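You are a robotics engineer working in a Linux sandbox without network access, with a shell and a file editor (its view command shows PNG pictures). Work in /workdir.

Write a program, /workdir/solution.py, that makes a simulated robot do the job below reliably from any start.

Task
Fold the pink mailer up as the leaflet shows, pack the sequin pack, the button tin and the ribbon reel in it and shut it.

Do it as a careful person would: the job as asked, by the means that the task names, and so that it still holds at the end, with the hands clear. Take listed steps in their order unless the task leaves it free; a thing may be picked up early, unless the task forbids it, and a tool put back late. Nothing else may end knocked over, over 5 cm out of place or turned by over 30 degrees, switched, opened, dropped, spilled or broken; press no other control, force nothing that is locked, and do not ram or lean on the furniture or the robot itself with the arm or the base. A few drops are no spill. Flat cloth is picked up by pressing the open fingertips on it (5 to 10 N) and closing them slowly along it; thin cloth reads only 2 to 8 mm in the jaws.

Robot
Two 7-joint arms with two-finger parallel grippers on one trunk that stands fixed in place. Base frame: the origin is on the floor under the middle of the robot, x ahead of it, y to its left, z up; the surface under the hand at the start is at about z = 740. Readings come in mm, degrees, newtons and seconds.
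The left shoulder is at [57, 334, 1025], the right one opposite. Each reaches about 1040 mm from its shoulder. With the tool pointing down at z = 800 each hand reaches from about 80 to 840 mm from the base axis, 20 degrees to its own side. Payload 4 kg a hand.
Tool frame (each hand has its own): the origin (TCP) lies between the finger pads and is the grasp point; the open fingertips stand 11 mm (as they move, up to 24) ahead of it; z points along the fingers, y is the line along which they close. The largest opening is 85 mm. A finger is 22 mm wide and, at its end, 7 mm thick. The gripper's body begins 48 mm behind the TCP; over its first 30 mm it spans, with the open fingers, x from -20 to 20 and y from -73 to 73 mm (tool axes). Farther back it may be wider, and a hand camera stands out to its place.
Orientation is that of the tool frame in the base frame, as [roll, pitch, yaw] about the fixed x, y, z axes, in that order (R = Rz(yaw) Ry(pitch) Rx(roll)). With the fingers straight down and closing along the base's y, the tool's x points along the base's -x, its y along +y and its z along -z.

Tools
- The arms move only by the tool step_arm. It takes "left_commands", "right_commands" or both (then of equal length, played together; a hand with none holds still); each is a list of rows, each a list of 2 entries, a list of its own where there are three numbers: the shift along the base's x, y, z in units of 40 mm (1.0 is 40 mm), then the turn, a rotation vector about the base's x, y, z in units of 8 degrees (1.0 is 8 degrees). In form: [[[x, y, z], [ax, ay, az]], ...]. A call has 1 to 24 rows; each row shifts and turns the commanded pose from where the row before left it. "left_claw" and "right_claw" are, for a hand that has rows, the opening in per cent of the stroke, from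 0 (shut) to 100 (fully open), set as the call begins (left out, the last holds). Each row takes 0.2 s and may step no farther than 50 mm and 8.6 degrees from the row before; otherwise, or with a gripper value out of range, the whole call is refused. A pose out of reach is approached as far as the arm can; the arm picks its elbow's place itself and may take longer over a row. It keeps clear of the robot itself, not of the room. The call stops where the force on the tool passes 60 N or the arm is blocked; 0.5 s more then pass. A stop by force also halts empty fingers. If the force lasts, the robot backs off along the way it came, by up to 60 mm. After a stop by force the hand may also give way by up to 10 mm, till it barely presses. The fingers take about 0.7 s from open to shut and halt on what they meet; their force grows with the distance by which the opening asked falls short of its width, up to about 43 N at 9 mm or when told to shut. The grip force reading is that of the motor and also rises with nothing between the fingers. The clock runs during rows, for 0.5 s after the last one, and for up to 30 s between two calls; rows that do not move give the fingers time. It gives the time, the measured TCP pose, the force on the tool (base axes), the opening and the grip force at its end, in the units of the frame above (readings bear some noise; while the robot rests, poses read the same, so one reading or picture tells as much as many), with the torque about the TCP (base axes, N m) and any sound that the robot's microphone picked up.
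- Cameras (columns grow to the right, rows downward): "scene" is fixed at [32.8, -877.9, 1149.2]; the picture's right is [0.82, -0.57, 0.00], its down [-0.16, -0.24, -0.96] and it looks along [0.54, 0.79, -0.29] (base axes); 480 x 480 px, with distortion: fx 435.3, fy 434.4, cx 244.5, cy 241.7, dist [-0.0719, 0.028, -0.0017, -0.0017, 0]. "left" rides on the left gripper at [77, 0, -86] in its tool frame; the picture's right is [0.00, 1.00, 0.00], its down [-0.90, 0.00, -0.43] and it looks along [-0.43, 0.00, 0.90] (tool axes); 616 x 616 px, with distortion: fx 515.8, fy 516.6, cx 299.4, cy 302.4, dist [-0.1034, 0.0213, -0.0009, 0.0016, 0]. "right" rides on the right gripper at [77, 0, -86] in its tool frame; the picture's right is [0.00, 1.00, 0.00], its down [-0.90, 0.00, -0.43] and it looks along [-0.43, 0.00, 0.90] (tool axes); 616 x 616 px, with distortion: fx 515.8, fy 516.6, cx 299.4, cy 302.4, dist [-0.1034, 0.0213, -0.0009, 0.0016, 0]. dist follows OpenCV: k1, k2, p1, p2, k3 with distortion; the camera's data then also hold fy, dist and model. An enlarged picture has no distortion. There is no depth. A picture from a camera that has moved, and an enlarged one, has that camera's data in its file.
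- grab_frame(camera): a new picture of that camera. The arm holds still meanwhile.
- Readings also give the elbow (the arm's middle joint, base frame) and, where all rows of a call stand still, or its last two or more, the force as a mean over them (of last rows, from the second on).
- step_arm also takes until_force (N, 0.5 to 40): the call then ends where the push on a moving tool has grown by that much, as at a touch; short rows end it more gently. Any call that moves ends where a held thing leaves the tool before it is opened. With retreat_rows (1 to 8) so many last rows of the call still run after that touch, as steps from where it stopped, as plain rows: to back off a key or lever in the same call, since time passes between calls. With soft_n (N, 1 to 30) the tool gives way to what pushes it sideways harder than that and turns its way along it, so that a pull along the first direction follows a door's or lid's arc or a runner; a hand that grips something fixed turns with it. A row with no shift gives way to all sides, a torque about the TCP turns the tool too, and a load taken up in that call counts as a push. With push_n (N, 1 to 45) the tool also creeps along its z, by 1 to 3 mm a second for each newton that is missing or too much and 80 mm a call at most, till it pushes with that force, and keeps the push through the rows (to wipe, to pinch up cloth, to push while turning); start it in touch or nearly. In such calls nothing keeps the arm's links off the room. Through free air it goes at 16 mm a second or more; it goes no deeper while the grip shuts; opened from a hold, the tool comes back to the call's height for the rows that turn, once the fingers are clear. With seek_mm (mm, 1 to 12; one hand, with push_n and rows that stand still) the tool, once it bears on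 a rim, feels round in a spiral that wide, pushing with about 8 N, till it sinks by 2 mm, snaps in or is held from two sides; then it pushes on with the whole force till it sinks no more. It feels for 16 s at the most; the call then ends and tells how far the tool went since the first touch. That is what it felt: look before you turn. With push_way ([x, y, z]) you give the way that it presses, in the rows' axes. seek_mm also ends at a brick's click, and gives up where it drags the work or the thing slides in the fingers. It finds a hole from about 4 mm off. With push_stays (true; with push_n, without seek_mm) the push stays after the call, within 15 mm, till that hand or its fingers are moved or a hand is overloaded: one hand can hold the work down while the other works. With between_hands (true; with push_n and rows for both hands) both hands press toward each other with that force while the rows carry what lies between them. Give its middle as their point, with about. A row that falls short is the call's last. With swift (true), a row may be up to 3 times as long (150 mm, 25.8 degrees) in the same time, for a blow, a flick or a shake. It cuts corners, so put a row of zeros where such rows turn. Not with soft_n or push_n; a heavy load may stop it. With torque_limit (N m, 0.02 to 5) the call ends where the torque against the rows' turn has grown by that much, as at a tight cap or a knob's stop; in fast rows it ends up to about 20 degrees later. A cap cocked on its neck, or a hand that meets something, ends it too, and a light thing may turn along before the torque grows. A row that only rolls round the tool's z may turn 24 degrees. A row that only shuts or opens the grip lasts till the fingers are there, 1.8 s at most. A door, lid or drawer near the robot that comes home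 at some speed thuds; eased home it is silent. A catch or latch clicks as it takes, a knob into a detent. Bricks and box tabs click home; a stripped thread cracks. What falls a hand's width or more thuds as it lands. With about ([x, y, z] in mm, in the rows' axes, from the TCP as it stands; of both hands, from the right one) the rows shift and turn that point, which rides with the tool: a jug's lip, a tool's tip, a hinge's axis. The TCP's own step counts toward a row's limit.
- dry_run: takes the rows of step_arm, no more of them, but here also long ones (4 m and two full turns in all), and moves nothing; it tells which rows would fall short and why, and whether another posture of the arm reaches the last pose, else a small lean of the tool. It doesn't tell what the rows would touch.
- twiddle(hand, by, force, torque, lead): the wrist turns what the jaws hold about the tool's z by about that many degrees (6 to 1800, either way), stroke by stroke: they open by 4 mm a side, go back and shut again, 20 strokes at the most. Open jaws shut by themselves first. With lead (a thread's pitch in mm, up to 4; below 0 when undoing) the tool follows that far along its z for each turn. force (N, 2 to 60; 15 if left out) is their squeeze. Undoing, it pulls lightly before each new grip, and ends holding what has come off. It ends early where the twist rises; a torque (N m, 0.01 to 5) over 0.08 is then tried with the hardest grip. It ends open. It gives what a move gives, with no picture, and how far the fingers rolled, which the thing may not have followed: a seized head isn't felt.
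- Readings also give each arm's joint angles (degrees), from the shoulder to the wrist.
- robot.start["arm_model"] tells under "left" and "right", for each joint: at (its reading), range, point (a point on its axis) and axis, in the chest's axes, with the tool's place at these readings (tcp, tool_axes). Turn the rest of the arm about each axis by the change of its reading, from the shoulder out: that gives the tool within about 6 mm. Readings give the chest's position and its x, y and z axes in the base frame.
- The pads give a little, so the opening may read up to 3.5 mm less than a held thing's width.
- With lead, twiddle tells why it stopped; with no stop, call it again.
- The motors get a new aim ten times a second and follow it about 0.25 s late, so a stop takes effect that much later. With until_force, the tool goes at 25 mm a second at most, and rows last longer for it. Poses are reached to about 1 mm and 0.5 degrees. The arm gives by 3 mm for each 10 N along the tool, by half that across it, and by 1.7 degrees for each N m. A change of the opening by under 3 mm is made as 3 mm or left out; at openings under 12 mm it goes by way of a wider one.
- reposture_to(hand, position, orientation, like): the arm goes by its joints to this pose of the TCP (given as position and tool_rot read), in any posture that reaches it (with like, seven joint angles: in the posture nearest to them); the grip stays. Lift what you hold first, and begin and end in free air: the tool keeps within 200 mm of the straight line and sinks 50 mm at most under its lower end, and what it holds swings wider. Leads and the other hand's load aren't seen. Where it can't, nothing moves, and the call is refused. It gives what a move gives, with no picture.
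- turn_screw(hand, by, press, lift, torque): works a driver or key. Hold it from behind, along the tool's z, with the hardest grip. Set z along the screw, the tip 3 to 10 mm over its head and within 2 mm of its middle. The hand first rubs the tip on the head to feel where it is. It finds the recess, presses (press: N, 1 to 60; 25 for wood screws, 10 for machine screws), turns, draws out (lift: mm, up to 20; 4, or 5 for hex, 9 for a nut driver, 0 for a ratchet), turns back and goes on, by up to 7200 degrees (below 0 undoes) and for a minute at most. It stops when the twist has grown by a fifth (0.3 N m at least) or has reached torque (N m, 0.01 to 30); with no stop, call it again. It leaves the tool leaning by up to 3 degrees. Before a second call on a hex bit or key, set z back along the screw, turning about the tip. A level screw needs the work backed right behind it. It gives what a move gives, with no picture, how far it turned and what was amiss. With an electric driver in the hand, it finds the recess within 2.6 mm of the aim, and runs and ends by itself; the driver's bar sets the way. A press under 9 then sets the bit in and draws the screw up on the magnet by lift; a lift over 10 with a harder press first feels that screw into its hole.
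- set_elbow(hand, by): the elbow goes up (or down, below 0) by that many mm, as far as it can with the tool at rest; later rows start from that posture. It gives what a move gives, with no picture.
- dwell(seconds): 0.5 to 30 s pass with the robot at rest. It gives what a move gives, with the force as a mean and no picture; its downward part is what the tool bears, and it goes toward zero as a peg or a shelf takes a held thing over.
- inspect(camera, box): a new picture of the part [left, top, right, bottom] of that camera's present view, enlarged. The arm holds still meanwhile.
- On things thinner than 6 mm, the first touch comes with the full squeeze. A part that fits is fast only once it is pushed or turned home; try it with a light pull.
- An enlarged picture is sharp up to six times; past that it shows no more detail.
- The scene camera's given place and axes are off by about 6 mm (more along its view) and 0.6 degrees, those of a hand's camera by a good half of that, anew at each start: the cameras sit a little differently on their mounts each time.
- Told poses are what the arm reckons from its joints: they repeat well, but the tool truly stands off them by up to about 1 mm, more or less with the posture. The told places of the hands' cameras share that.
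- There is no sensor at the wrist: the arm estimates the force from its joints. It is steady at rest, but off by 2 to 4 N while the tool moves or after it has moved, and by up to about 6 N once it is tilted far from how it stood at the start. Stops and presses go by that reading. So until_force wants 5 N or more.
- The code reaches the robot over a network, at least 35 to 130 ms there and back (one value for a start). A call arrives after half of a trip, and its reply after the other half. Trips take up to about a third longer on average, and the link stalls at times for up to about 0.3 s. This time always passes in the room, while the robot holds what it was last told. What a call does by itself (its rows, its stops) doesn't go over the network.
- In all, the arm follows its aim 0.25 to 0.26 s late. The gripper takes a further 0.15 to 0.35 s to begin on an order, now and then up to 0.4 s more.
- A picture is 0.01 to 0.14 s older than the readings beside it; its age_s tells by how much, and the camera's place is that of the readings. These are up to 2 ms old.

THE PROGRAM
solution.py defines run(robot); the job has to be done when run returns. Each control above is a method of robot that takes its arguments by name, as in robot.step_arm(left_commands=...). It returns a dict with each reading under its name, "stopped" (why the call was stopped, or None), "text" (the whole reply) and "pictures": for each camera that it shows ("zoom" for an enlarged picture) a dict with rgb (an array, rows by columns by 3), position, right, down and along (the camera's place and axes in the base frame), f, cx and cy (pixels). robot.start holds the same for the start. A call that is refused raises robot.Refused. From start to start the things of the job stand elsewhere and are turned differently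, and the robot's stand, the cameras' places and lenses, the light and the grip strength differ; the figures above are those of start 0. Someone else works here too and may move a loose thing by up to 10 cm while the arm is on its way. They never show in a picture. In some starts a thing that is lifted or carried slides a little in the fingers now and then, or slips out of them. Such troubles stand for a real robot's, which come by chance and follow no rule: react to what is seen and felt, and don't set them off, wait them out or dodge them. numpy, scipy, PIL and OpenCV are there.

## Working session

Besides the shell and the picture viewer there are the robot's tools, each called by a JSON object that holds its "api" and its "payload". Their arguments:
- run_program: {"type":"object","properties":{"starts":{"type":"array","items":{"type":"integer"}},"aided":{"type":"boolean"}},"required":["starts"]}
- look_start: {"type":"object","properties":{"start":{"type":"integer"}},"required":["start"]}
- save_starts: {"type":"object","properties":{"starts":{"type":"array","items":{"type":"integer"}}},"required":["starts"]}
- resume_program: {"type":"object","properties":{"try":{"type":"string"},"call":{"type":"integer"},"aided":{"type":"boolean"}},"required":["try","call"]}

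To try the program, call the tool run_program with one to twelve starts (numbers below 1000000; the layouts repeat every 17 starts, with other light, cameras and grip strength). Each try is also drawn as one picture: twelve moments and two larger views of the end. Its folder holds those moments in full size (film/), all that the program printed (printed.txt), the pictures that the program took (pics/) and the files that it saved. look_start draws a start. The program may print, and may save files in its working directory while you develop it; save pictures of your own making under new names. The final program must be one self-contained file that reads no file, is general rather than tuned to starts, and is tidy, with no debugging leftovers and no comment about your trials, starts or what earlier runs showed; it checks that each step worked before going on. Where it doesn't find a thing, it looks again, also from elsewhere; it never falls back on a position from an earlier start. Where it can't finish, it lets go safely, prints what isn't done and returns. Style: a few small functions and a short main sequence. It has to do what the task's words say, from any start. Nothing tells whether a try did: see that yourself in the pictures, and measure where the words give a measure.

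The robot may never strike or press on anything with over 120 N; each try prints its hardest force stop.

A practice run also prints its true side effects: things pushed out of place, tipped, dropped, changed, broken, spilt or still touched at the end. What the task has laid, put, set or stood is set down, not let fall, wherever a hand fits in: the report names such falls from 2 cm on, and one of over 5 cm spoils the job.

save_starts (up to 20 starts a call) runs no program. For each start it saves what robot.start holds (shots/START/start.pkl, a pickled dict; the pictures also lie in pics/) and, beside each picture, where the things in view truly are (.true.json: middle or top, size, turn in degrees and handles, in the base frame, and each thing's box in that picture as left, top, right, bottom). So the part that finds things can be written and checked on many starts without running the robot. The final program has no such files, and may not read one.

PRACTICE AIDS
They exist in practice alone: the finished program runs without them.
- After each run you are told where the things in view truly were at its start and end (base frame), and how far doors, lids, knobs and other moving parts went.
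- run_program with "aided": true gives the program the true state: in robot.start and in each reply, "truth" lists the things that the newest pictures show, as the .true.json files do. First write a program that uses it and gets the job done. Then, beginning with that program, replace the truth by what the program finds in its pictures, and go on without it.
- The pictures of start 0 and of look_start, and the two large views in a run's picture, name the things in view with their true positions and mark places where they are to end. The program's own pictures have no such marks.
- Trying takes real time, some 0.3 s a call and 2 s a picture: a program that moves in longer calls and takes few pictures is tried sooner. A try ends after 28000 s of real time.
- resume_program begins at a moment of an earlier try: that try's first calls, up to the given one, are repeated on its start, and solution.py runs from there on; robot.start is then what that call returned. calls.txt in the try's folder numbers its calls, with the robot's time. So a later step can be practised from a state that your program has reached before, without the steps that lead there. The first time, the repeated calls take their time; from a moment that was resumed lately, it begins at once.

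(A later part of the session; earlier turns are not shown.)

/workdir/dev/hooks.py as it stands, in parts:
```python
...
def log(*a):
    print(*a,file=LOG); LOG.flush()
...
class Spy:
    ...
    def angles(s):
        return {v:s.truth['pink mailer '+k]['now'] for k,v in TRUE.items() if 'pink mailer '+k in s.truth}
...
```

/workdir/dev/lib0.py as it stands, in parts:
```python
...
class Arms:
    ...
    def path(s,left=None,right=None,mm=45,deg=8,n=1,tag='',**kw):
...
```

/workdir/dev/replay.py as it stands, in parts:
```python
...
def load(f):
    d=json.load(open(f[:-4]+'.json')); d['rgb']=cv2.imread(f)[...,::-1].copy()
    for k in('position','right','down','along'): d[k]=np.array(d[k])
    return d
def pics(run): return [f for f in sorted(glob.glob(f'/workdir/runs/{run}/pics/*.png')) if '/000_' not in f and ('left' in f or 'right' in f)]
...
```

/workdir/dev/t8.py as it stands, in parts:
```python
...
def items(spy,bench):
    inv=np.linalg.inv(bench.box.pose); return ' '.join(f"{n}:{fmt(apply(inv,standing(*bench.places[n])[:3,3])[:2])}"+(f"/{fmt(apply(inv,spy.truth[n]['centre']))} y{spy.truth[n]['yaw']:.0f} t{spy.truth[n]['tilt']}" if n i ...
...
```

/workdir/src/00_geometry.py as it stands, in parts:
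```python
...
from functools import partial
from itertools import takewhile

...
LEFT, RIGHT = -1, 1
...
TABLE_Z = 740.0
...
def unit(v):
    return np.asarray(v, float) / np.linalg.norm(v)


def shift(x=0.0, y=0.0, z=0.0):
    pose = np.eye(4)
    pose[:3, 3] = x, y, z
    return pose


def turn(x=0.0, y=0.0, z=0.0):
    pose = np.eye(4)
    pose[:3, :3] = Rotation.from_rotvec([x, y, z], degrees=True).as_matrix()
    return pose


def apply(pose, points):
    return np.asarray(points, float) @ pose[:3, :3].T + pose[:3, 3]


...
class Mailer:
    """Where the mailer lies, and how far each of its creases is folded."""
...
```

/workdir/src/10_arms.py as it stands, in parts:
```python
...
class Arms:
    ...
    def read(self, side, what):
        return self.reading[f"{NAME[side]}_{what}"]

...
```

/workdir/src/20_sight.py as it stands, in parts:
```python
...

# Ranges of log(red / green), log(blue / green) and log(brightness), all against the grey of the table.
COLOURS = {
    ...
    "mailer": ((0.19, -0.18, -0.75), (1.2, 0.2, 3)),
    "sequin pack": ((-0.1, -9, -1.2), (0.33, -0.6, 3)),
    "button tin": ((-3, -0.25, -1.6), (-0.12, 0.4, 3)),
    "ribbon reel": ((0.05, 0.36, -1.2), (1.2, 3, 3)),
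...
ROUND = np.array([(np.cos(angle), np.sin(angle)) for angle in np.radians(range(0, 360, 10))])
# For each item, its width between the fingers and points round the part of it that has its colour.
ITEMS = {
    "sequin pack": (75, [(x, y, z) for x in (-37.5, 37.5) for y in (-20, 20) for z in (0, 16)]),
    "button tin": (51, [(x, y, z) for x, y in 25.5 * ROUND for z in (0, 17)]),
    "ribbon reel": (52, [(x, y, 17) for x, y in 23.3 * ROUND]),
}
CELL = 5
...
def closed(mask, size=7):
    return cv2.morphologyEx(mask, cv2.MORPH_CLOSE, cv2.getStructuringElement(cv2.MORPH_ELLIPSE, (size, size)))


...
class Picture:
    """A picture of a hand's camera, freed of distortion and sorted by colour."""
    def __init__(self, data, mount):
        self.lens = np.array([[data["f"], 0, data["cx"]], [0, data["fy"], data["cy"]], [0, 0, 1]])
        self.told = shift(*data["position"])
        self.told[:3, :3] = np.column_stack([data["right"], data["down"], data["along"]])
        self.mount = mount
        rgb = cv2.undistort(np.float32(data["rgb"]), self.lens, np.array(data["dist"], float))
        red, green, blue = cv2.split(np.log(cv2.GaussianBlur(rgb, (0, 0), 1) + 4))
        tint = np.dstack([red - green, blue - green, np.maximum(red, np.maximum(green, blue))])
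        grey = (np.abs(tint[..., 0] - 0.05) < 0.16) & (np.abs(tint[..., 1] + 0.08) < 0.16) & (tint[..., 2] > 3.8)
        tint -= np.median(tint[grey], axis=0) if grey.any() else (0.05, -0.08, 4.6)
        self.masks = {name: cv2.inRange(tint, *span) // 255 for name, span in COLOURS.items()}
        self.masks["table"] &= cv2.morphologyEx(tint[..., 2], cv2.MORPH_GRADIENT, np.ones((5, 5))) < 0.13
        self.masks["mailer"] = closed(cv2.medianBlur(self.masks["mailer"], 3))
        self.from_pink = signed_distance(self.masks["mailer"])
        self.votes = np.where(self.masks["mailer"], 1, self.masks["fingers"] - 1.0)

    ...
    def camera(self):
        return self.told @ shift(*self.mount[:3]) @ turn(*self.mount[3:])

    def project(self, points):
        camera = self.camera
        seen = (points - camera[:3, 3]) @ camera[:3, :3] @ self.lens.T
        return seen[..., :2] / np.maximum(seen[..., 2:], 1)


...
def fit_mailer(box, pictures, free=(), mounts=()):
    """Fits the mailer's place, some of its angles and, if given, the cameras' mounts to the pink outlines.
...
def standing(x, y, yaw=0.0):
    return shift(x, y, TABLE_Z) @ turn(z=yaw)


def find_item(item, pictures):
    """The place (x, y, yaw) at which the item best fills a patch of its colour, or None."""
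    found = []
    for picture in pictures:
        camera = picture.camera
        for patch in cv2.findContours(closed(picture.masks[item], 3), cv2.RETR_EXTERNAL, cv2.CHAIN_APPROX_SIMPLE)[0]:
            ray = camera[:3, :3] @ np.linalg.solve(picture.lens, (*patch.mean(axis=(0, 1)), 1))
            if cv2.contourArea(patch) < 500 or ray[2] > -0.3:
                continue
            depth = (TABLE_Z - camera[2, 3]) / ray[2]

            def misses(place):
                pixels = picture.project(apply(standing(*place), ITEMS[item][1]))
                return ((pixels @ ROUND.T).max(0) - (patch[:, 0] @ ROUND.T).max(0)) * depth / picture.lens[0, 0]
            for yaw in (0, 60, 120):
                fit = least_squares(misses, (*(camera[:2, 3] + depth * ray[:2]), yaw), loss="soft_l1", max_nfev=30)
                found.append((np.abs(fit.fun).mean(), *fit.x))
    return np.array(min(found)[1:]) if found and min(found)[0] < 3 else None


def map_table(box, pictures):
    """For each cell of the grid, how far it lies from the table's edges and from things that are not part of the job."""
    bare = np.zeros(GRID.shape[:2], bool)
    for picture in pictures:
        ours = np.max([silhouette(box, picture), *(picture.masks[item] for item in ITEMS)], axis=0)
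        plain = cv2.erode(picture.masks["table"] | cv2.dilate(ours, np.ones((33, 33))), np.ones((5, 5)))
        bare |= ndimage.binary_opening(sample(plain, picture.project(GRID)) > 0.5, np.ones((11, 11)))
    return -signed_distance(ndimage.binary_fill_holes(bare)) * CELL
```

```bash
cd /workdir && sed -n '/STAGE close_side 1/,/FAILED/p' runs/031_start3/log.txt | cut -c1-200; echo; sed -n '/STAGE close_side -1/,/FAILED/p' runs/031_start6/log.txt | cut -c1-200
```

```text
STAGE close_side 1 after call 156
157 hold_ears t313 l(-100,5,90) F-1,2,1 w34.4 
158 look 
  SEEN 465,122,-87 err -0.5,0.0,-0.0
159 draw_ears t315 l(-98,5,22) F-0,0,2 
160 draw_ears t317 l(-95,5,22) F-1,0,2 w3.2 M466,120,742,-87,0 Lfe=87 Lbe=87
161 draw_ears t319 l(-94,5,8) F-2,-6,27 F=92 B=89 Lfe=89 Lbe=89
162 hold_ears t320 l(-95,6,8) F-3,3,0 w16.0 M466,120,741,-87,0 F=85 B=82 Lfe=81 Lbe=81
163 look 
  SEEN 465,120,-87 err -0.6,-0.0,0.0
164 draw_ears t322 l(-97,5,10) F-2,3,-0 
165 draw_ears t324 l(-96,6,11) F-2,1,2 w3.2 Lfe=90 Lbe=90
166 draw_ears t325 l(-95,5,7) F-4,-6,25 F=88 B=85
167 look 
  SEEN 465,120,-88 err -0.7,-0.2,-0.4
168 roll_side t329 r(246,-5,49) F0,-1,2 w44.5 Lbe=91 Ro=37
169 roll_side t332 r(135,-5,87) F1,1,1 w44.0 M466,120,742,-87,0 Lfe=91 Rt=3 Ri=2 Ro=78 Rfe=88 Rbe=88
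170 roll_side t334 r(83,-5,79) F2,-0,2 w62.4 Rt=30 Ri=13 Ro=90 Rfe=90 Rbe=90
171 roll_side t336 r(76,-5,36) F0,-0,3 w62.4 M466,120,741,-87,0 Rt=95 Ri=11
172 roll_side t337 r(80,-6,26) F-3,0,3 w48.8 Rt=97 Ri=33 Ro=89
173 roll_side t339 r(85,-6,13) F-0,-2,2 w37.1 Ri=57
174 roll_side t340 r(90,-6,11) F-2,-3,3 w35.2 Ri=65
175 lock_side t342 l(-93,5,7) F-2,1,2 r(96,-6,11) F-1,-0,1 w9.1 M466,119,742,-88,0 Rt=74 Ri=106 stopped in row 2 (right hand): the held thing left the tool; the commanded pose is now the measured one
176 lock_side t343 l(-95,5,7) F-1,-3,24 r(95,-5,11) F-1,-2,1 
177 lock_side t345 r(95,-5,11) F8,-11,31 M467,119,741,-87,0 Rt=75 Ri=106
178 lock_side t347 Rt=78 Ri=102
179 lock_side t348 l(-95,5,7) F-2,1,2 r(95,-4,2) F1,-2,2 w30.4 M467,120,741,-87,0 Rt=80 Ri=100 stopped in row 3 (right hand): the force on the tool passed its limit at 60 N (the readings are from afte
FAILED close_side 1 Failed('a hand has run into something')

STAGE close_side -1 after call 211
212 press_wall t394 r(95,-8,81) F-1,1,0 w0.0 
213 press_wall t395 r(95,-8,65) F3,-4,21 
214 look 
  SEEN 484,167,-91 err 1.1,1.4,0.1
215 roll_side t399 l(-246,-5,49) F-2,2,0 w44.0 
216 roll_side t402 l(-135,-5,88) F-2,1,-1 w44.0 Lt=3 Li=3 Lo=77 Lfe=88
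217 roll_side t404 l(-83,-6,78) F-3,2,1 w62.4 Lt=29 Li=13 Lo=90 Lfe=90 Lbe=90
218 roll_side t406 l(-76,-5,36) F-1,1,2 w62.4 Lt=96 Li=11
219 roll_side t407 l(-80,-5,26) F1,2,3 w48.8 Lt=99 Li=32 Lo=89
220 roll_side t408 l(-85,-5,12) F3,1,1 w37.1 Li=57
221 roll_side t410 l(-89,-5,11) F4,0,3 w36.0 Lt=98 Li=64
222 lock_side t410 l(-96,-4,11) F-1,1,4 w9.6 r(91,-5,65) F-3,-0,18 M484,169,741,-91,0 Lt=69 Li=111 Rt=91 Ri=88
223 lock_side t412 l(-95,-4,11) F1,-0,4 r(92,-5,65) F-0,-3,19 Lt=71 Li=110
224 lock_side t413 l(-95,-5,10) F-3,-7,40 Lt=75 Li=105
225 lock_side t416 Lt=81 Li=99 heard: click, click
226 lock_side t417 l(-95,-5,2) F1,0,2 w29.1 r(92,-5,65) F-1,-0,3 Li=98 stopped in row 2 (left hand): the force on the tool passed its limit at 60 N (the readings are from after the stop); the commande
FAILED close_side -1 Failed('a hand has run into something')
```

```bash
cd /workdir && sed -n '/STAGE close_side 1/,/STAGE raise_side -1/p' runs/031_start5/log.txt | cut -c1-170 | tail -22; cat dev/replay.py; ls runs/031_start5/pics | tail -30 | tr '\n' ' '; sed -n '/STAGE pack button tin/,$p' runs/031_start5/log.txt | cut -c1-170 | head -30
```

```text
173 roll_side t349 r(81,-4,26) F-1,-2,3 w48.5 Ri=40
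174 roll_side t350 r(84,-4,13) F-2,1,2 w37.6 Ri=62
175 roll_side t351 r(90,-4,11) F-2,-0,-0 w35.1 Ri=71
176 lock_side t352 r(94,-4,11) F-1,-1,3 w9.7 M472,117,741,-87,0 Rt=75 Ri=105
177 lock_side t354 l(-95,5,7) F-1,-2,22 r(95,-4,11) F1,-1,4 Rt=76 Ri=104
178 lock_side t355 r(95,-3,8) F8,-7,29 M472,118,741,-87,0 Rt=81 Ri=99 heard: click, click
179 lock_side t358 
180 lock_side t359 r(94,-4,10) F-1,1,-2 w30.4 Ri=98
181 lock_side t360 r(95,-4,95) F-1,1,0 
182 press_wall t364 r(95,-8,80) F-1,1,-0 w0.0 
183 press_wall t365 r(94,-7,65) F4,-5,24 Rt=90 Ri=90 Ro=90
184 close_side t367 
185 ease_off t368 r(96,-7,87) F-1,-0,-1 
186 rest t370 r(208,-24,234) F-1,1,0 
187 rest t372 r(209,-24,234) F-0,1,0 w84.7 
188 rest t373 r(208,-25,234) F-2,-0,1 
189 close_side t374 l(-96,4,8) F-0,1,-3 w34.0 B=88 Lfe=82 Lbe=81
190 ease_off t376 l(-96,4,43) F0,1,-1 
191 rest t380 l(-211,-5,234) F1,1,-1 
192 rest t381 l(-211,-6,234) F-1,0,-2 w85.1 
193 rest t383 l(-211,-5,235) F-1,2,-2 
STAGE raise_side -1 after call 193
import sys,glob,json,cv2,numpy as np
exec(''.join(open(f).read() for f in sorted(glob.glob('/workdir/src/[0-9]*.py'))))
def load(f):
    d=json.load(open(f[:-4]+'.json')); d['rgb']=cv2.imread(f)[...,::-1].copy()
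    for k in('position','right','down','along'): d[k]=np.array(d[k])
    return d
def pics(run): return [f for f in sorted(glob.glob(f'/workdir/runs/{run}/pics/*.png')) if '/000_' not in f and ('left' in f or 'right' in f)]
def overlay(box,p,f,size=400):
    im=cv2.imread(f); d=load(f); im=cv2.undistort(im,p.lens,np.array(d['dist'],float))
    im[p.masks['mailer']>0]=im[p.masks['mailer']>0]//2+np.uint8([0,0,127])
    for c in cv2.findContours(silhouette(box,p),cv2.RETR_LIST,cv2.CHAIN_APPROX_NONE)[0]: cv2.polylines(im,[c],True,(0,255,0),1)
    return cv2.resize(im,(size,size),interpolation=cv2.INTER_AREA)
294_left.json 294_left.png 295_left.json 295_left.png 296_right.json 296_right.png 298_right.json 298_right.png 314_left.json 314_left.png 315_left.json 315_left.png 316_right.json 316_right.png 318_left.json 318_left.png 321_right.json 321_right.png 324_left.json 324_left.png 328_right.json 328_right.png 331_left.json 331_left.png 334_right.json 334_right.png 337_left.json 337_left.png 340_right.json 340_right.png STAGE pack button tin after call 255
256 pick_up t496 r(469,-77,59) F-1,1,1 w85.1 
258 pick_up t497 r(470,-76,30) F-1,1,1 
259 pick_up t499 r(470,-76,7) F1,0,0 
260 pick_up t500 r(470,-76,7) F-1,-0,-1 w50.0 
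261 put_in t504 r(216,-30,32) F-0,-1,0 
262 put_in t508 r(-21,-20,17) F-0,1,0 
263 set_down t509 r(-22,-19,6) F-0,-0,0 
264 set_down t511 r(-22,-19,6) F-0,-0,-0 w59.7 
265 set_down t512 r(-22,-24,34) F-1,0,-0 
266 nudge_tin t514 r(18,-20,39) F-0,1,1 w0.0 
267 nudge_tin t516 r(-12,-19,11) F-1,1,-0 
268 put_in t519 r(199,-35,169) F0,1,-0 
269 rest t524 r(208,-27,234) F-1,0,1 
270 rest t525 r(208,-27,234) F-0,1,1 w84.7 
271 rest t526 r(209,-26,235) F-1,0,1 
272 look 
  SEEN 474,116,-87 err 1.2,-2.5,0.2
275 seek t528 l(-211,57,429) F-1,0,-1 w83.6 
277 seek t529 l(-211,58,429) F-1,1,-1 
278 seek t532 r(447,21,430) F-1,-1,0 w84.7 
280 seek t532 r(447,21,430) F-1,-0,0 
281 seek t534 l(-211,58,507) F-1,0,-2 w83.6  left hand out of reach, approached as far as the arm can: row 3 (row 3: joint 6 at its end (1 is at the shoulder); short by 2
283 seek t535 l(-210,57,430) F0,0,1 
284 seek t536 r(447,21,507) F0,1,0 w84.7  right hand out of reach, approached as far as the arm can: row 3 (row 3: joint 6 at its end (1 is at the shoulder); short by 23.
286 seek t537 r(448,22,430) F-1,-1,1 
287 seek t538 l(-212,57,507) F-1,-0,-1 w83.6  left hand out of reach, approached as far as the arm can: row 3 (row 3: joint 6 at its end (1 is at the shoulder); short by 
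289 seek t539 l(-211,57,430) F-1,0,-1 
290 seek t540 r(447,21,508) F-0,1,1 w84.7  right hand out of reach, approached as far as the arm can: row 3 (row 3: joint 6 at its end (1 is at the shoulder); short by 22
292 seek t541 r(448,21,430) F-1,-0,2 
```

```bash
cd /workdir && cat > /tmp/v.py <<'E'
exec(open('/workdir/dev/replay.py').read())
import sys
rows=[]
for run in ('031_start5','031_start9','031_start10'):
    fs=pics(run); 
    # find the pair of pictures after the tin was set down
    idx=[i for i in range(len(fs)-2) if 'left' in fs[i] and 'left' in fs[i+1] and 'right' in fs[i+2] and int(fs[i+2].split('/')[-1][:3])-int(fs[i].split('/')[-1][:3])==2]
    i=idx[1]; print(run,[fs[j][-13:] for j in idx])
    row=[]
    for f in fs[i+1:i+3]:
        p=Picture(load(f),np.zeros(6)); im=cv2.undistort(cv2.imread(f),p.lens,np.array(load(f)['dist'],float))
        for it,col in zip(ITEMS,((0,255,255),(255,0,0),(255,0,255))):
            for c in cv2.findContours(closed(p.masks[it],3),cv2.RETR_EXTERNAL,cv2.CHAIN_APPROX_NONE)[0]:
                cv2.polylines(im,[c],True,col,1)
        row.append(cv2.resize(im[100:520,100:520],(420,420)))
    rows.append(np.vstack(row))
cv2.imwrite('/tmp/a.png',np.hstack(rows))
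E
python3 /tmp/v.py
```

```text
031_start5 ['/294_left.png', '/314_left.png']
031_start9 ['/305_left.png', '/325_left.png']
031_start10 ['/319_left.png', '/340_left.png']
```

View /tmp/a.png

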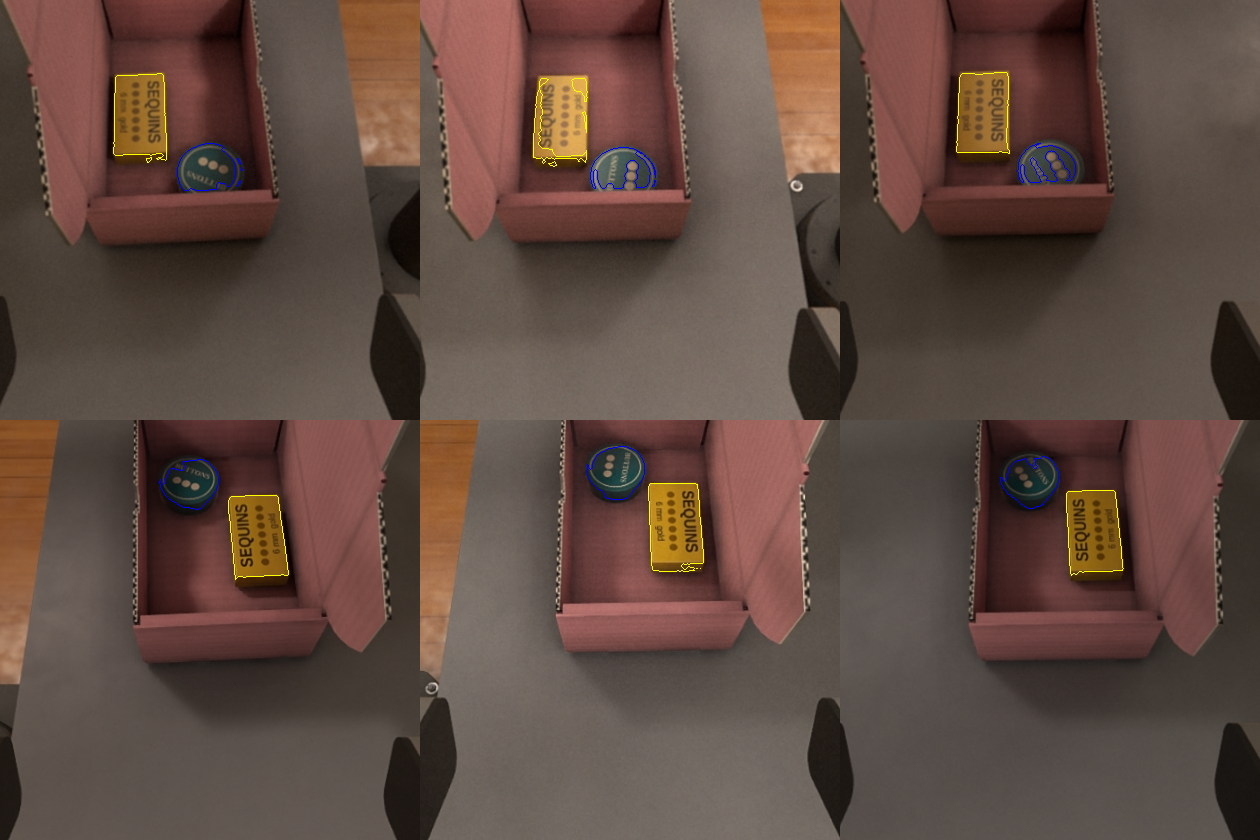

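```bash
cd /workdir && sed -n '/STAGE raise_front/,/FAILED/p' runs/031_start0/log.txt | cut -c1-150; echo; sed -n '/STAGE raise_side 1/,/STAGE close_side 1/p' runs/031_start10/log.txt | cut -c1-150 | grep -v " rest "; echo;  sed -n '/STAGE shut_lid/,$p' runs/031_start0/log.txt | cut -c1-170 | grep -v " rest "; ls runs/031_start0/pics | sed -n 7,12p
```

```text
STAGE raise_front after call 33
34 pin t53 l(21,36,20) F0,-2,-1 w0.0 
35 pin t54 l(21,36,3) F-4,-13,40 M477,161,741,-92,0
36 look 
  SEEN 475,161,-92 err -1.7,0.7,-0.1
37 pry t59 r(31,-147,19) F-1,-1,1 w19.9 
38 pry t60 r(30,-139,1) F0,-3,6 
39 pry t61 r(28,-132,1) F1,-10,6 M477,160,741,-92,0
40 pry t62 l(22,39,5) F4,-2,5 r(30,-130,1) F0,0,2 M479,161,741,-92,0 stopped in row 3 (left hand): the force on the tool passed its limit at 60 N (the
FAILED raise_front Failed('a hand has run into something')

STAGE raise_side 1 after call 138
139 pin t272 l(-10,-4,20) F1,1,1 w0.0 
140 pin t274 l(-11,-2,3) F-7,-3,42 
141 look 
  SEEN 473,122,-87 err -0.5,1.2,-0.3
142 pry t276 r(254,-1,20) F1,-1,0 w19.6 
143 pry t278 r(247,-0,0) F1,1,2 
144 pry t279 r(242,-1,0) F15,-1,4 
145 pry t280 r(241,-1,10) F13,-0,2 Rt=5 Ri=5
146 pry t282 r(231,0,8) F6,-2,2 Rt=10 Ri=10 Ro=1
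147 pry t284 r(212,-1,33) F1,-1,-1 Ro=17
148 raise_side t288 l(-11,-2,4) F-1,0,5 r(128,0,53) F2,-1,0 M474,124,741,-87,0 F=81 B=77 Rt=-0 Ri=1 Ro=69 Rfe=85 Rbe=83 stopped in row 14 (right hand)
FAILED raise_side 1 Failed('a hand has run into something')
149 let_go t290 r(128,1,53) F1,-1,1 w44.5 
150 let_go t291 r(198,1,158) F-1,-1,0 Ro=33 Rfe=82 Rbe=80
151 let_go t293 l(-11,-2,4) F1,2,4 w26.0 M474,127,741,-87,0
152 let_go t295 l(-43,-9,128) F1,1,-1 Rt=1
158 pin t307 l(-10,-4,21) F1,2,-0 w0.0 
159 pin t308 l(-10,-3,3) F-5,-4,39 
161 look t310 r(209,-24,355) F-1,-2,1 
163 look t313 r(209,-26,455) F-1,-0,-0 
164 look 
  SEEN 473,129,-88 err -0.6,1.7,-0.2 Ro=0/33
165 pry t316 r(254,-2,20) F-1,-0,-1 w19.2 
166 pry t317 r(246,-1,0) F1,-1,4 
167 pry t318 r(232,-1,0) F2,1,3 
168 pry t320 r(231,-1,11) F0,-1,-0 
169 pry t322 r(227,0,10) F-1,-2,3 
170 pry t324 r(212,-1,33) F-0,-1,0 
171 raise_side t327 r(110,-1,48) F2,-3,1 Rt=-0 Ro=90 Rfe=90 Rbe=90
172 raise_side t330 
173 raise_side t332 r(265,-0,85) F-0,-1,1 Ro=46 Rfe=82 Rbe=80
177 look 
  SEEN 474,128,-88 err -0.3,1.0,-0.2 Ro=46/46
178 ease_off t338 l(-5,-4,21) F1,1,-1 
STAGE close_side 1 after call 180

STAGE shut_lid after call 339
340 pin_wall t642 l(-101,-11,73) F1,-1,0 w5.6 
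341 pin_wall t644 l(-95,-11,62) F-5,-6,19 
342 look 
  SEEN 485,166,-91 err -0.3,1.2,-0.5
343 fold_wing t646 r(160,87,134) F1,-2,-2 w0.0 
344 fold_wing t650 r(63,35,103) F3,-2,-2 M483,163,741,-92,0 lid=-3 Lt=91 Rw=152
345 fold_wing t655 M484,163,741,-91,0
346 fold_wing t657 r(105,32,102) F1,-2,-1 Rw=88
347 fold_wing t658 r(165,25,140) F1,-2,-1 lid=-1
351 look 
  SEEN 483,164,-92 err -1.4,1.3,-0.8 Rw=84/88
352 lower_lid t664 r(21,61,227) F1,1,1 w36.8 
353 lower_lid t667 r(20,51,173) F0,-2,7 lid=2 tuck=104
354 lower_lid t670 l(-94,-12,61) F2,-4,15 r(21,-27,104) F-0,-3,3 M474,160,741,-96,0 lid=51 tuck=127 Lt=95 Li=85 Lw=89
355 lower_lid t672 r(20,-36,84) F-1,1,3 M475,160,741,-96,0 lid=65 tuck=124
356 lower_lid t673 r(21,-60,84) F2,-2,4 w85.0 tuck=104
357 lower_lid t675 r(20,-67,65) F3,0,5 lid=89 tuck=90 Lw=88
358 shut_lid t678 
359 ease_off t679 r(21,-67,99) F0,-1,1 
363 ease_off t685 l(-94,-12,88) F1,-2,-2 M475,160,742,-96,0 stopped in row 2 (left hand): the held thing left the tool; the commanded pose is now the measured one
369 look 
  SEEN 474,160,-96 err -0.9,0.0,-0.2 lid=126/90
  ITEMS sequin pack:-17,34/-3,28,11 y84 t0 button tin:-57,-15/-54,-18,12 y-138 t0 ribbon reel:22,-10/22,-18,11 y-51 t0
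END 369 19 cpu s
005_left.json
005_left.png
006_right.json
006_right.png
008_left.json
008_left.png
```

```bash
cd /workdir && cat > dev/vt7.py <<'E'
# item finding on recorded pictures with truth; collects colour statistics
exec(open('/workdir/dev/replay.py').read())
import pickle,os
def samples():
    for run in sorted(glob.glob('/workdir/runs/03*_start*')):
        sts=sorted(glob.glob(run+'/state_lay_ready.pkl'))
        if not sts: continue
        mounts=pickle.load(open(sts[0],'rb'))['mounts']
        fs=pics(os.path.basename(run)); num=[int(os.path.basename(f)[:3]) for f in fs]
        for lk in sorted(glob.glob(run+'/look*.pkl')):
            L=pickle.load(open(lk,'rb')); tr={n:L['fresh'][n] for n in ITEMS if n in L['fresh']}
            if not tr: continue
            cam,data=list(L['pic'].items())[0]
            intray={n:np.hypot(*(np.array(t['centre'][:2])-L['place'][:2]))<100 for n,t in tr.items()}
            yield os.path.basename(run),lk[-7:-4],cam,data,mounts[LEFT if cam=='left' else RIGHT],tr,intray
            if any(intray.values()):
                for i,f in enumerate(fs[:-2]):
                    if 'left' in f and cam=='left' and num[i+2]-num[i]==2 and 'right' in fs[i+2] and np.array_equal(load(f)['rgb'],data['rgb']):
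                        yield os.path.basename(run),lk[-7:-4],'right',load(fs[i+2]),mounts[RIGHT],{n:t for n,t in tr.items() if intray[n]},intray
if __name__=='__main__':
    S=list(samples()); pickle.dump(S,open('/tmp/S.pkl','wb')); print(len(S),[sum(n in s[5] and s[6][n]==k for s in S) for n in ITEMS for k in (0,1)])
    print(S[0][5])
E
python3 dev/vt7.py
```

```text
289 [np.int64(254), np.int64(35), np.int64(259), np.int64(25), np.int64(264), np.int64(15)]
{'sequin pack': {'name': 'sequin pack', 'centre': [400.0, 484.0, 748.0], 'size': [75.0, 40.0, 16.0], 'yaw': 135.0, 'tilt': 0, 'foot_top_z': [740.0, 756.0]}, 'button tin': {'name': 'button tin', 'centre': [445.0, -260.0, 748.0], 'size': [51.0, 51.0, 17.0], 'yaw': -128.0, 'tilt': 0, 'foot_top_z': [740.0, 757.0]}, 'ribbon reel': {'name': 'ribbon reel', 'centre': [389.0, -141.0, 748.0], 'size': [52.0, 52.0, 17.0], 'yaw': -46.0, 'tilt': 0, 'foot_top_z': [740.0, 757.0]}}
```

```bash
cd /workdir && cat > dev/vt8.py <<'E'
exec(open('/workdir/dev/replay.py').read().replace("exec(''.join(open(f).read() for f in sorted(glob.glob('/workdir/src/[0-9]*.py'))))","exec(''.join(open(f).read() for f in sorted(glob.glob('/workdir/src/[0-9]*.py'))).replace('        self.masks = {','        self.tint=tint;self.rgb=rgb;self.grey=np.median(np.dstack([red-green,blue-green,np.maximum(red,np.maximum(green,blue))])[grey],axis=0)\\n        self.masks = {'))"))
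import pickle
S=pickle.load(open('/tmp/S.pkl','rb'))
out={}
for run,n,cam,data,mount,tr,intray in S:
    p=Picture(data,mount)
    for it,t in tr.items():
        top=np.array([q for q in ITEMS[it][1] if q[2]>5])*(0.85,0.85,1)
        px=p.project(apply(shift(*t['centre'][:2],t['foot_top_z'][0])@turn(z=t['yaw']),top))
        if np.abs(px-308).max()>295 or np.hypot(*(p.camera[:2,3]-t['centre'][:2]))>450: continue
        m=np.zeros((616,616),np.uint8); cv2.fillConvexPoly(m,cv2.convexHull(np.int32(px)),1)
        v=p.tint[m>0]
        if p.masks['fingers'][m>0].mean()>0.5 and it!='button tin': continue
        out.setdefault((it,bool(intray[it]),cam),[]).append((run,n,np.percentile(v,(15,50,85),axis=0),p.masks[it][m>0].mean(),p.grey,np.median(p.tint[p.masks['mailer']>0],axis=0)))
for k,v in sorted(out.items()):
    v=[x for x in v if abs(x[2][1][0]-x[5][0])>0.06 or abs(x[2][1][1]-x[5][1])>0.12]
    if not v: continue
    a=np.array([x[2] for x in v]); print(k,len(v),'cover',np.percentile([x[3] for x in v],(0,10,50)).round(2))
    print('   min',a[:,1].min(0).round(2),'max',a[:,1].max(0).round(2),'p15min',a[:,0].min(0).round(2),'p85max',a[:,2].max(0).round(2))
allv=[x for v in out.values() for x in v]
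print('grey',np.min([x[4] for x in allv],0).round(2),np.max([x[4] for x in allv],0).round(2),'pink',np.min([x[5] for x in allv],0).round(2),np.max([x[5] for x in allv],0).round(2))
E
python3 dev/vt8.py
```

```text
('button tin', True, 'left') 13 cover [0.47 0.54 0.62]
   min [-0.31 -0.02 -0.38] max [-0.11  0.02 -0.02] p15min [-0.51 -0.07 -0.82] p85max [0.28 0.05 0.42]
('button tin', True, 'right') 10 cover [0.68 0.7  0.74]
   min [-0.33 -0.01 -0.7 ] max [-0.21  0.01 -0.38] p15min [-0.76 -0.05 -1.06] p85max [ 0.    0.06 -0.05]
('ribbon reel', False, 'left') 1 cover [0.79 0.79 0.79]
   min [0.35 0.59 0.1 ] max [0.35 0.59 0.1 ] p15min [0.18 0.3  0.07] p85max [0.41 0.71 0.29]
('ribbon reel', True, 'left') 8 cover [0.64 0.65 0.72]
   min [ 0.35  0.54 -0.35] max [0.4  0.64 0.01] p15min [ 0.14  0.12 -0.81] p85max [0.54 0.78 0.17]
('ribbon reel', True, 'right') 5 cover [0.7  0.73 0.78]
   min [ 0.34  0.56 -0.14] max [0.53 0.78 0.03] p15min [ 0.13  0.16 -0.55] p85max [0.58 0.82 0.19]
('sequin pack', False, 'left') 4 cover [0.09 0.1  0.1 ]
   min [ 0.14 -0.52  0.55] max [ 0.14 -0.51  0.6 ] p15min [ 0.12 -0.58  0.37] p85max [ 0.16 -0.41  0.67]
('sequin pack', True, 'left') 18 cover [0.03 0.1  0.38]
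   min [ 0.15 -0.97 -0.15] max [ 0.25 -0.15  0.52] p15min [ 0.11 -1.08 -0.28] p85max [ 0.45 -0.04  0.63]
('sequin pack', True, 'right') 14 cover [0.38 0.93 0.95]
   min [ 0.24 -1.4   0.36] max [ 0.32 -0.03  0.43] p15min [ 0.22 -1.55  0.07] p85max [0.38 0.03 0.55]
grey [ 0.07 -0.12  4.42] [ 0.14 -0.03  4.77] pink [ 0.32 -0.04 -0.38] [0.49 0.04 0.53]
```

```bash
cd /workdir && python3 - <<'E'
import re
p='src/20_sight.py'; s=open(p).read()
s=s.replace('''    "sequin pack": ((-0.1, -9, -1.2), (0.33, -0.6, 3)),
    "button tin": ((-3, -0.25, -1.6), (-0.12, 0.4, 3)),''','''    "sequin pack": ((-0.1, -9, -1.2), (0.4, -0.3, 3)),
    "button tin": ((-3, -0.25, -1.6), (-0.08, 0.4, 3)),''')
s=s.replace('''# For each item, its width between the fingers and points round the part of it that has its colour.
ITEMS = {
    "sequin pack": (75, [(x, y, z) for x in (-37.5, 37.5) for y in (-20, 20) for z in (0, 16)]),
    "button tin": (51, [(x, y, z) for x, y in 25.5 * ROUND for z in (0, 17)]),
    "ribbon reel": (52, [(x, y, 17) for x, y in 23.3 * ROUND]),
}''','''# For each item, its width between the fingers and points round its top.
ITEMS = {
    "sequin pack": (75, np.array([(x, y, 16) for x in (-37.5, 37.5) for y in (-20, 20)])),
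    "button tin": (51, np.array([(x, y, 17) for x, y in 25.5 * ROUND])),
    "ribbon reel": (52, np.array([(x, y, 17) for x, y in 23.3 * ROUND])),
}''')
old=s[s.index('def find_item'):s.index('def map_table')]
new='''def find_item(item, pictures):
    """The place (x, y, yaw) at which the item best fills a patch of its colour, or None. Its sides may be too dark to count."""
    found, top = [], ITEMS[item][1]
    for picture in pictures:
        camera = picture.camera
        for patch in cv2.findContours(closed(picture.masks[item], 3), cv2.RETR_EXTERNAL, cv2.CHAIN_APPROX_SIMPLE)[0]:
            ray = camera[:3, :3] @ np.linalg.solve(picture.lens, (*patch.mean(axis=(0, 1)), 1))
            if cv2.contourArea(patch) < 500 or ray[2] > -0.3:
                continue
            depth = (TABLE_Z - camera[2, 3]) / ray[2]

            def misses(place, body):
                pixels = picture.project(apply(standing(*place), body))
                return ((pixels @ ROUND.T).max(0) - (patch[:, 0] @ ROUND.T).max(0)) * depth / picture.lens[0, 0]
            for yaw, body in product((0, 60, 120), (top, np.vstack([top, top * (1, 1, 0)]))):
                fit = least_squares(misses, (*(camera[:2, 3] + depth * ray[:2]), yaw), loss="soft_l1", max_nfev=30, args=[body])
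                found.append((np.abs(fit.fun).mean(), *fit.x))
    return np.array(min(found)[1:]) if found and min(found)[0] < 3 else None


'''
s=s.replace(old,new); open(p,'w').write(s)
p='src/00_geometry.py'; s=open(p).read(); s=s.replace('from itertools import takewhile','from itertools import product, takewhile'); open(p,'w').write(s)
E
cat > dev/vt9.py <<'E'
exec(open('/workdir/dev/replay.py').read())
import pickle
S=pickle.load(open('/tmp/S.pkl','rb'))
out={};bad=[]
for run,n,cam,data,mount,tr,intray in S[::1]:
    if not any(intray.values()) and int(n)%3: continue
    p=Picture(data,mount)
    for it,t in tr.items():
        px=p.project(apply(shift(*t['centre'][:2],740)@turn(z=t['yaw']),ITEMS[it][1]))
        inside=np.abs(px-308).max()<300
        f=find_item(it,[p])
        e=None if f is None else np.hypot(*(f[:2]-t['centre'][:2]))
        if inside or f is not None:
            out.setdefault((it,bool(intray[it]),cam),[]).append(e)
            if (e is None and intray[it]) or (e and e>4.5): bad.append((run,n,cam,it,e,p,data,px))
for k,v in sorted(out.items()): print(k,len(v),'none',sum(e is None for e in v),np.sort([e for e in v if e is not None]).round(0)[::-1][:12])
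T=[]
for run,n,cam,it,e,p,data,px in bad[::max(1,len(bad)//18)][:18]:
    im=cv2.undistort(data['rgb'][...,::-1].copy(),p.lens,np.array(data['dist'],float))
    for c in cv2.findContours(closed(p.masks[it],3),cv2.RETR_EXTERNAL,cv2.CHAIN_APPROX_NONE)[0]: cv2.polylines(im,[c],True,(0,255,0),1)
    c=np.clip(px.mean(0).astype(int),80,536); im=cv2.resize(im[c[1]-80:c[1]+80,c[0]-80:c[0]+80],(200,200)); cv2.putText(im,f'{run[2:]} {n}{cam[0]} {e and round(e)}',(2,12),0,0.42,(255,255,255)); T.append(im)
T+=[np.zeros((200,200,3),np.uint8)]*(-len(T)%6); print(len(bad))
cv2.imwrite('/tmp/a.png',np.vstack([np.hstack(T[i:i+6]) for i in range(0,len(T),6)]))
E
time python3 dev/vt9.py
```

```text
('button tin', False, 'left') 2 none 2 []
('button tin', True, 'left') 15 none 4 [6. 4. 4. 4. 3. 3. 3. 1. 1. 0. 0.]
('button tin', True, 'right') 10 none 0 [4. 3. 3. 3. 3. 3. 2. 1. 1. 0.]
('ribbon reel', False, 'left') 4 none 2 [1. 1.]
('ribbon reel', True, 'left') 10 none 2 [8. 8. 5. 5. 3. 2. 1. 1.]
('ribbon reel', True, 'right') 5 none 0 [8. 4. 3. 3. 3.]
('sequin pack', False, 'left') 1 none 0 [1.]
('sequin pack', False, 'right') 10 none 6 [354.   3.   3.   2.]
('sequin pack', True, 'left') 20 none 4 [5. 5. 4. 3. 3. 3. 2. 2. 2. 2. 2. 2.]
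('sequin pack', True, 'right') 15 none 1 [6. 5. 5. 5. 4. 4. 4. 4. 3. 3. 3. 3.]
24
real	0m17.831s
user	0m16.765s
sys	0m0.875s
```

View /tmp/a.png

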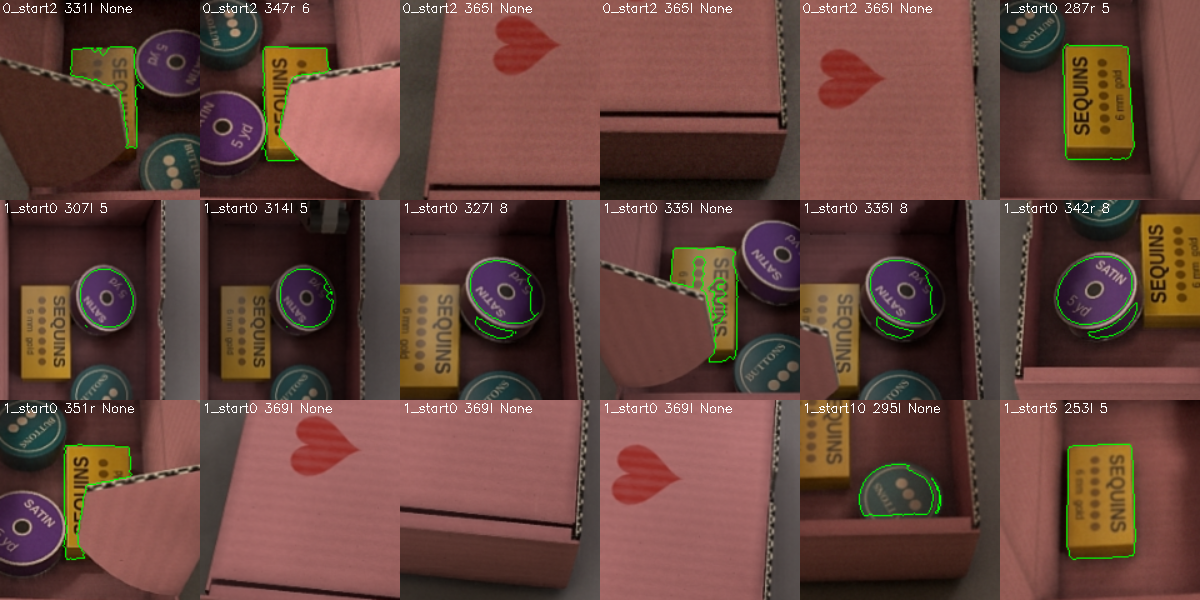

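```bash
cd /workdir && cat > /tmp/v.py <<'E'
exec(open('/workdir/dev/vt8.py').read().split("S=pickle")[0])
S=pickle.load(open('/tmp/S.pkl','rb'))
W=[];P=[]
for run,n,cam,data,mount,tr,intray in S[::3]:
    p=Picture(data,mount); m=(p.tint[...,1]<-0.25)&(p.tint[...,2]>-1.2)
    k=np.zeros((616,616),np.uint8)
    if 'sequin pack' in tr:
        t=tr['sequin pack']; top=ITEMS['sequin pack'][1]
        px=p.project(apply(shift(*t['centre'][:2],740)@turn(z=t['yaw']),np.vstack([top,top*(1,1,0)])*(1.2,1.3,1)))
        if np.abs(px).max()<5000: cv2.fillConvexPoly(k,cv2.convexHull(np.int32(px)),1)
    P.append(p.tint[m&(k>0)][::3]); W.append(p.tint[m&(k==0)][::20])
im=np.full((400,400,3),255,np.uint8)
for v,c in((np.vstack(W),(255,0,0)),(np.vstack(P),(0,0,255))):
    H,_,_=np.histogram2d(-v[:,1],v[:,0],bins=400,range=((0,2),(-0.2,0.8))); im[H>1]=(im[H>1]//2+np.uint8(c)//2)
    h=np.degrees(np.arctan2(-v[:,1],v[:,0])); print(len(v),np.percentile(h,(1,5,25,50,75,95,99)).round(0))
E
python3 /tmp/v.py
```

```text
103483 [44. 46. 51. 55. 58. 61. 71.]
18135 [37. 55. 70. 74. 78. 81. 83.]
```

```bash
cd /workdir && cat > dev/vt10.py <<'E'
# look accuracy on recorded looks
exec(open('/workdir/dev/replay.py').read())
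import pickle,os
E_=[];Q=[]
for run in sorted(glob.glob('/workdir/runs/03*_start*'))[int(sys.argv[1]):]:
    if not os.path.exists(run+'/state_lay_ready.pkl'): continue
    mounts=pickle.load(open(run+'/state_lay_ready.pkl','rb'))['mounts']
    for lk in sorted(glob.glob(run+'/look*.pkl'))[::2]:
        L=pickle.load(open(lk,'rb')); cam,data=list(L['pic'].items())[0]
        p=Picture(data,mounts[LEFT if cam=='left' else RIGHT]); box=Mailer(*(L['place']+(3,-2,1))); box.angles.update(L['angles'])
        q=fit_mailer(box,[p]); E_.append(box.place-L['place']); Q.append(q)
E_=np.array(E_); print(len(Q),'rms',np.sqrt((E_**2).mean(0)).round(2),'max',np.abs(E_).max(0).round(1),'Q',np.percentile(Q,(0,2,5,10,50)).round(2))
E
python3 dev/vt10.py 0; python3 - <<'E'
p='/workdir/src/20_sight.py'; s=open(p).read()
old=s[s.index('# Ranges of log'):s.index('SHOWN =')]
s=s.replace(old,'''# Ranges of hue (0 is red, -90 yellow, 90 blue), saturation and log(brightness), all against the grey of the table.
COLOURS = {
    "table": ((-120, 0, -0.8), (240, 0.13, 0.42)),
    "fingers": ((-120, 0, -9), (240, 9, -0.75)),
    "mailer": ((-30, 0.19, -0.75), (30, 1.2, 3)),
    "sequin pack": ((-100, 0.3, -1.2), (-64, 9, 3)),
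    "button tin": ((140, 0.09, -1.6), (215, 9, 3)),
    "ribbon reel": ((40, 0.4, -1.2), (90, 9, 3)),
}
''')
s=s.replace('''        self.masks = {name: cv2.inRange(tint, *span) // 255 for name, span in COLOURS.items()}
''','''        saturation, hue = cv2.cartToPolar(*cv2.split(tint)[:2], angleInDegrees=True)
        colour = np.dstack([(hue + 120) % 360 - 120, saturation, tint[..., 2]])
        self.masks = {name: cv2.inRange(colour, *span) // 255 for name, span in COLOURS.items()}
''')
s=s.replace('def find_item(item, pictures):','def find_item(item, pictures, raised=0.0):').replace('apply(standing(*place), body))','apply(standing(*place) @ shift(z=raised), body))')
open(p,'w').write(s)
E
python3 dev/vt10.py 0; sed -i 's/f=find_item(it,\[p\])/f=find_item(it,[p],3.0*intray[it])/' dev/vt9.py; python3 dev/vt9.py; head -30 dev/vt6.py | cut -c1-220
```

```text
141 rms [ 5.43 14.75  0.81] max [ 46.7 155.4   9.1] Q [0.26 0.74 0.76 0.8  0.92]
141 rms [ 4.35 14.56  2.14] max [ 47.4 156.4  23.7] Q [0.29 0.74 0.76 0.8  0.92]
('button tin', False, 'left') 2 none 2 []
('button tin', True, 'left') 15 none 5 [4. 3. 3. 2. 2. 1. 1. 1. 1. 1.]
('button tin', True, 'right') 10 none 0 [6. 6. 6. 6. 5. 5. 3. 3. 3. 2.]
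('ribbon reel', False, 'left') 4 none 2 [1. 1.]
('ribbon reel', True, 'left') 10 none 2 [6. 6. 4. 4. 1. 1. 1. 0.]
('ribbon reel', True, 'right') 5 none 0 [7. 2. 2. 2. 2.]
('sequin pack', False, 'left') 1 none 0 [1.]
('sequin pack', False, 'right') 9 none 6 [4. 3. 2.]
('sequin pack', True, 'left') 20 none 4 [5. 5. 5. 5. 5. 5. 4. 3. 3. 3. 3. 1.]
('sequin pack', True, 'right') 15 none 2 [6. 5. 5. 4. 4. 4. 4. 4. 3. 3. 2. 1.]
31
import sys,glob,pickle,time
exec(''.join(open(f).read() for f in sorted(glob.glob('/workdir/src/[0-2]*.py'))))
M=pickle.load(open('/workdir/dev/mounts.pkl','rb')); rows=[]
for n in ITEMS:
  a=[];b=[]
  for s in (0,1,4,7,8,12,13,15):
    d=pickle.load(open(f'/workdir/runs/027_start{s}/survey.pkl','rb')); T=d['truth'][n]
    for v in d['views']:
        p=Picture(v['pic'],M[s][v['side']]); uv=p.project(apply(standing(*T['centre'][:2],T['yaw']),corners(n))); c=uv.mean(0).astype(int)
        if c.min()>55 and c[0]<560 and c[1]<420:
            im=cv2.undistort(v['pic']['rgb'],p.lens,np.array(v['pic']['dist'])); L=np.log(cv2.GaussianBlur(np.float32(im),(0,0),1)+4)
            t=np.dstack([L[...,0]-L[...,1],L[...,2]-L[...,1]]); t-=np.median(t[p.masks['table']>0],axis=0)
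            w={'s':-t[...,1]/1.6,'b':-t[...,0]/0.8,'r':t[...,1]/0.8}[n[0]]
            cut=lambda x:cv2.resize(x[c[1]-50:c[1]+50,c[0]-50:c[0]+50],(200,200),interpolation=cv2.INTER_CUBIC)
            A=cut((255*(im[:,:,::-1]/255.)**0.7).astype(np.uint8)); B=cut(cv2.applyColorMap(np.uint8(np.clip(w*255,0,255)),cv2.COLORMAP_JET))
            cv2.polylines(B,[cv2.convexHull(np.int32(16*((uv-c+50.25)*2)))],True,(255,255,255),1,shift=4); a.append(A); b.append(B); break
  rows+=[np.hstack(a),np.hstack(b)]
cv2.imwrite('/workdir/dev/a.png',np.vstack([np.pad(r,((0,0),(0,1600-r.shape[1]),(0,0))) for r in rows]))
```

```bash
cd /workdir && cat > /tmp/v.py <<'E'
exec(open('/workdir/dev/replay.py').read().replace("exec(''.join(open(f).read() for f in sorted(glob.glob('/workdir/src/[0-9]*.py'))))","exec(''.join(open(f).read() for f in sorted(glob.glob('/workdir/src/[0-9]*.py'))).replace('*fit.x))','*fit.x,len(body)>len(top),fit.fun.mean()))').replace('return np.array(min(found)[1:]) if found and min(found)[0] < 3 else None','return found'))"))
import pickle
S=pickle.load(open('/tmp/S.pkl','rb')); seen=set()
for run,n,cam,data,mount,tr,intray in S:
    for it,t in tr.items():
        if not intray[it] or (run,it,cam) in seen: continue
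        seen.add((run,it,cam))
        p=Picture(data,mount); f=find_item(it,[p],3.0)
        d=unit(t['centre'][:2]-p.camera[:2,3]); o=[]
        for v in (0,1):
            g=[x for x in f if x[4]==v]
            if g: g=min(g); e=np.array(g[1:3])-t['centre'][:2]; o.append(f"miss {g[0]:.1f} ({g[5]:+.1f}) along {e@d:+.0f} across {e@(d[1],-d[0]):+.0f}")
        print(run,n,cam[0],it[:6],' | '.join(o))
E
python3 /tmp/v.py | sort -k4,4 -k3,3; sed -i 's/E_.append(box.place-L\[.place.\]); Q.append(q)/E_.append(box.place-L["place"]); Q.append(q)\n        if np.abs(E_[-1]).max()>3.5 or q<0.75: print(lk[14:],E_[-1].round(1),round(q,2))/' dev/vt10.py; python3 dev/vt10.py 0
```

```text
030_start2 283 l button miss 3.0 (+3.0) along +3 across -0 | miss 5.1 (+5.1) along +9 across -0
031_start0 287 l button miss 2.8 (+2.8) along +1 across +0 | miss 4.8 (+4.8) along +7 across +0
031_start10 295 l button miss 4.6 (+4.6) along +6 across -4 | miss 6.6 (+6.6) along +13 across -4
031_start5 272 l button miss 2.3 (+2.3) along +4 across -2 | miss 4.3 (+4.3) along +10 across -2
031_start9 281 l button miss 3.2 (+3.2) along +2 across -0 | miss 5.2 (+5.2) along +7 across -0
030_start2 283 r button miss 1.8 (+0.2) along -6 across +0 | miss 3.4 (+3.4) along +3 across -1
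031_start0 287 r button miss 1.6 (-0.1) along -3 across -0 | miss 3.0 (+3.0) along +4 across -1
031_start10 295 r button miss 1.6 (+0.6) along -6 across +1 | miss 3.7 (+3.7) along +3 across +0
031_start5 272 r button miss 1.4 (+0.7) along -6 across +2 | miss 3.8 (+3.8) along +4 across +1
031_start9 281 r button miss 1.5 (-0.4) along -1 across +1 | miss 2.8 (+2.8) along +5 across +1
030_start2 303 l ribbon miss 0.2 (-0.1) along -1 across +1 | miss 1.3 (+1.2) along +1 across +1
031_start0 307 l ribbon miss 1.0 (+0.4) along +3 across +3 | miss 1.9 (+1.9) along +5 across +3
030_start2 303 r ribbon miss 0.5 (-0.5) along +0 across -2 | miss 2.1 (+2.0) along +5 across -2
031_start0 342 r ribbon miss 1.6 (-0.3) along +6 across -4 | miss 2.3 (+2.2) along +11 across -4
030_start2 264 l sequin miss 1.1 (+0.3) along -2 across +1 | miss 2.6 (+2.6) along +3 across +1
031_start0 268 l sequin miss 1.0 (-0.2) along -4 across +2 | miss 2.0 (+2.0) along +1 across +2
031_start10 275 l sequin miss 0.9 (-0.2) along -5 across +0 | miss 2.0 (+2.0) along +1 across +0
031_start5 253 l sequin miss 0.8 (-0.3) along -1 across -0 | miss 1.9 (+1.9) along +4 across -0
031_start9 262 l sequin miss 0.9 (-0.0) along -5 across -0 | miss 2.1 (+2.1) along +1 across -0
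030_start2 264 r sequin miss 1.0 (-0.8) along -5 across -2 | miss 1.4 (+1.4) along +0 across -2
031_start0 268 r sequin miss 1.0 (-0.6) along -4 across -2 | miss 1.6 (+1.6) along +2 across -2
031_start10 275 r sequin miss 0.9 (-0.4) along -3 across -1 | miss 1.8 (+1.8) along +2 across -1
031_start5 253 r sequin miss 0.8 (-0.3) along -4 across -0 | miss 1.9 (+1.9) along +2 across -0
031_start9 262 r sequin miss 1.1 (-0.8) along -1 across +0 | miss 1.6 (+1.6) along +4 across +0
030_start0/look167.pkl [-1.7  1.  -0.3] 0.74
030_start0/look316.pkl [ 16.5 -72.7 -23.7] 0.32
030_start0/look336.pkl [  47.4 -156.4   -8.7] 0.29
030_start6/look167.pkl [ 0.8  1.5 -0.2] 0.75
031_start3/look167.pkl [-1.7  0.3 -0.5] 0.74
141 rms [ 4.35 14.56  2.14] max [ 47.4 156.4  23.7] Q [0.29 0.74 0.76 0.8  0.92]
```

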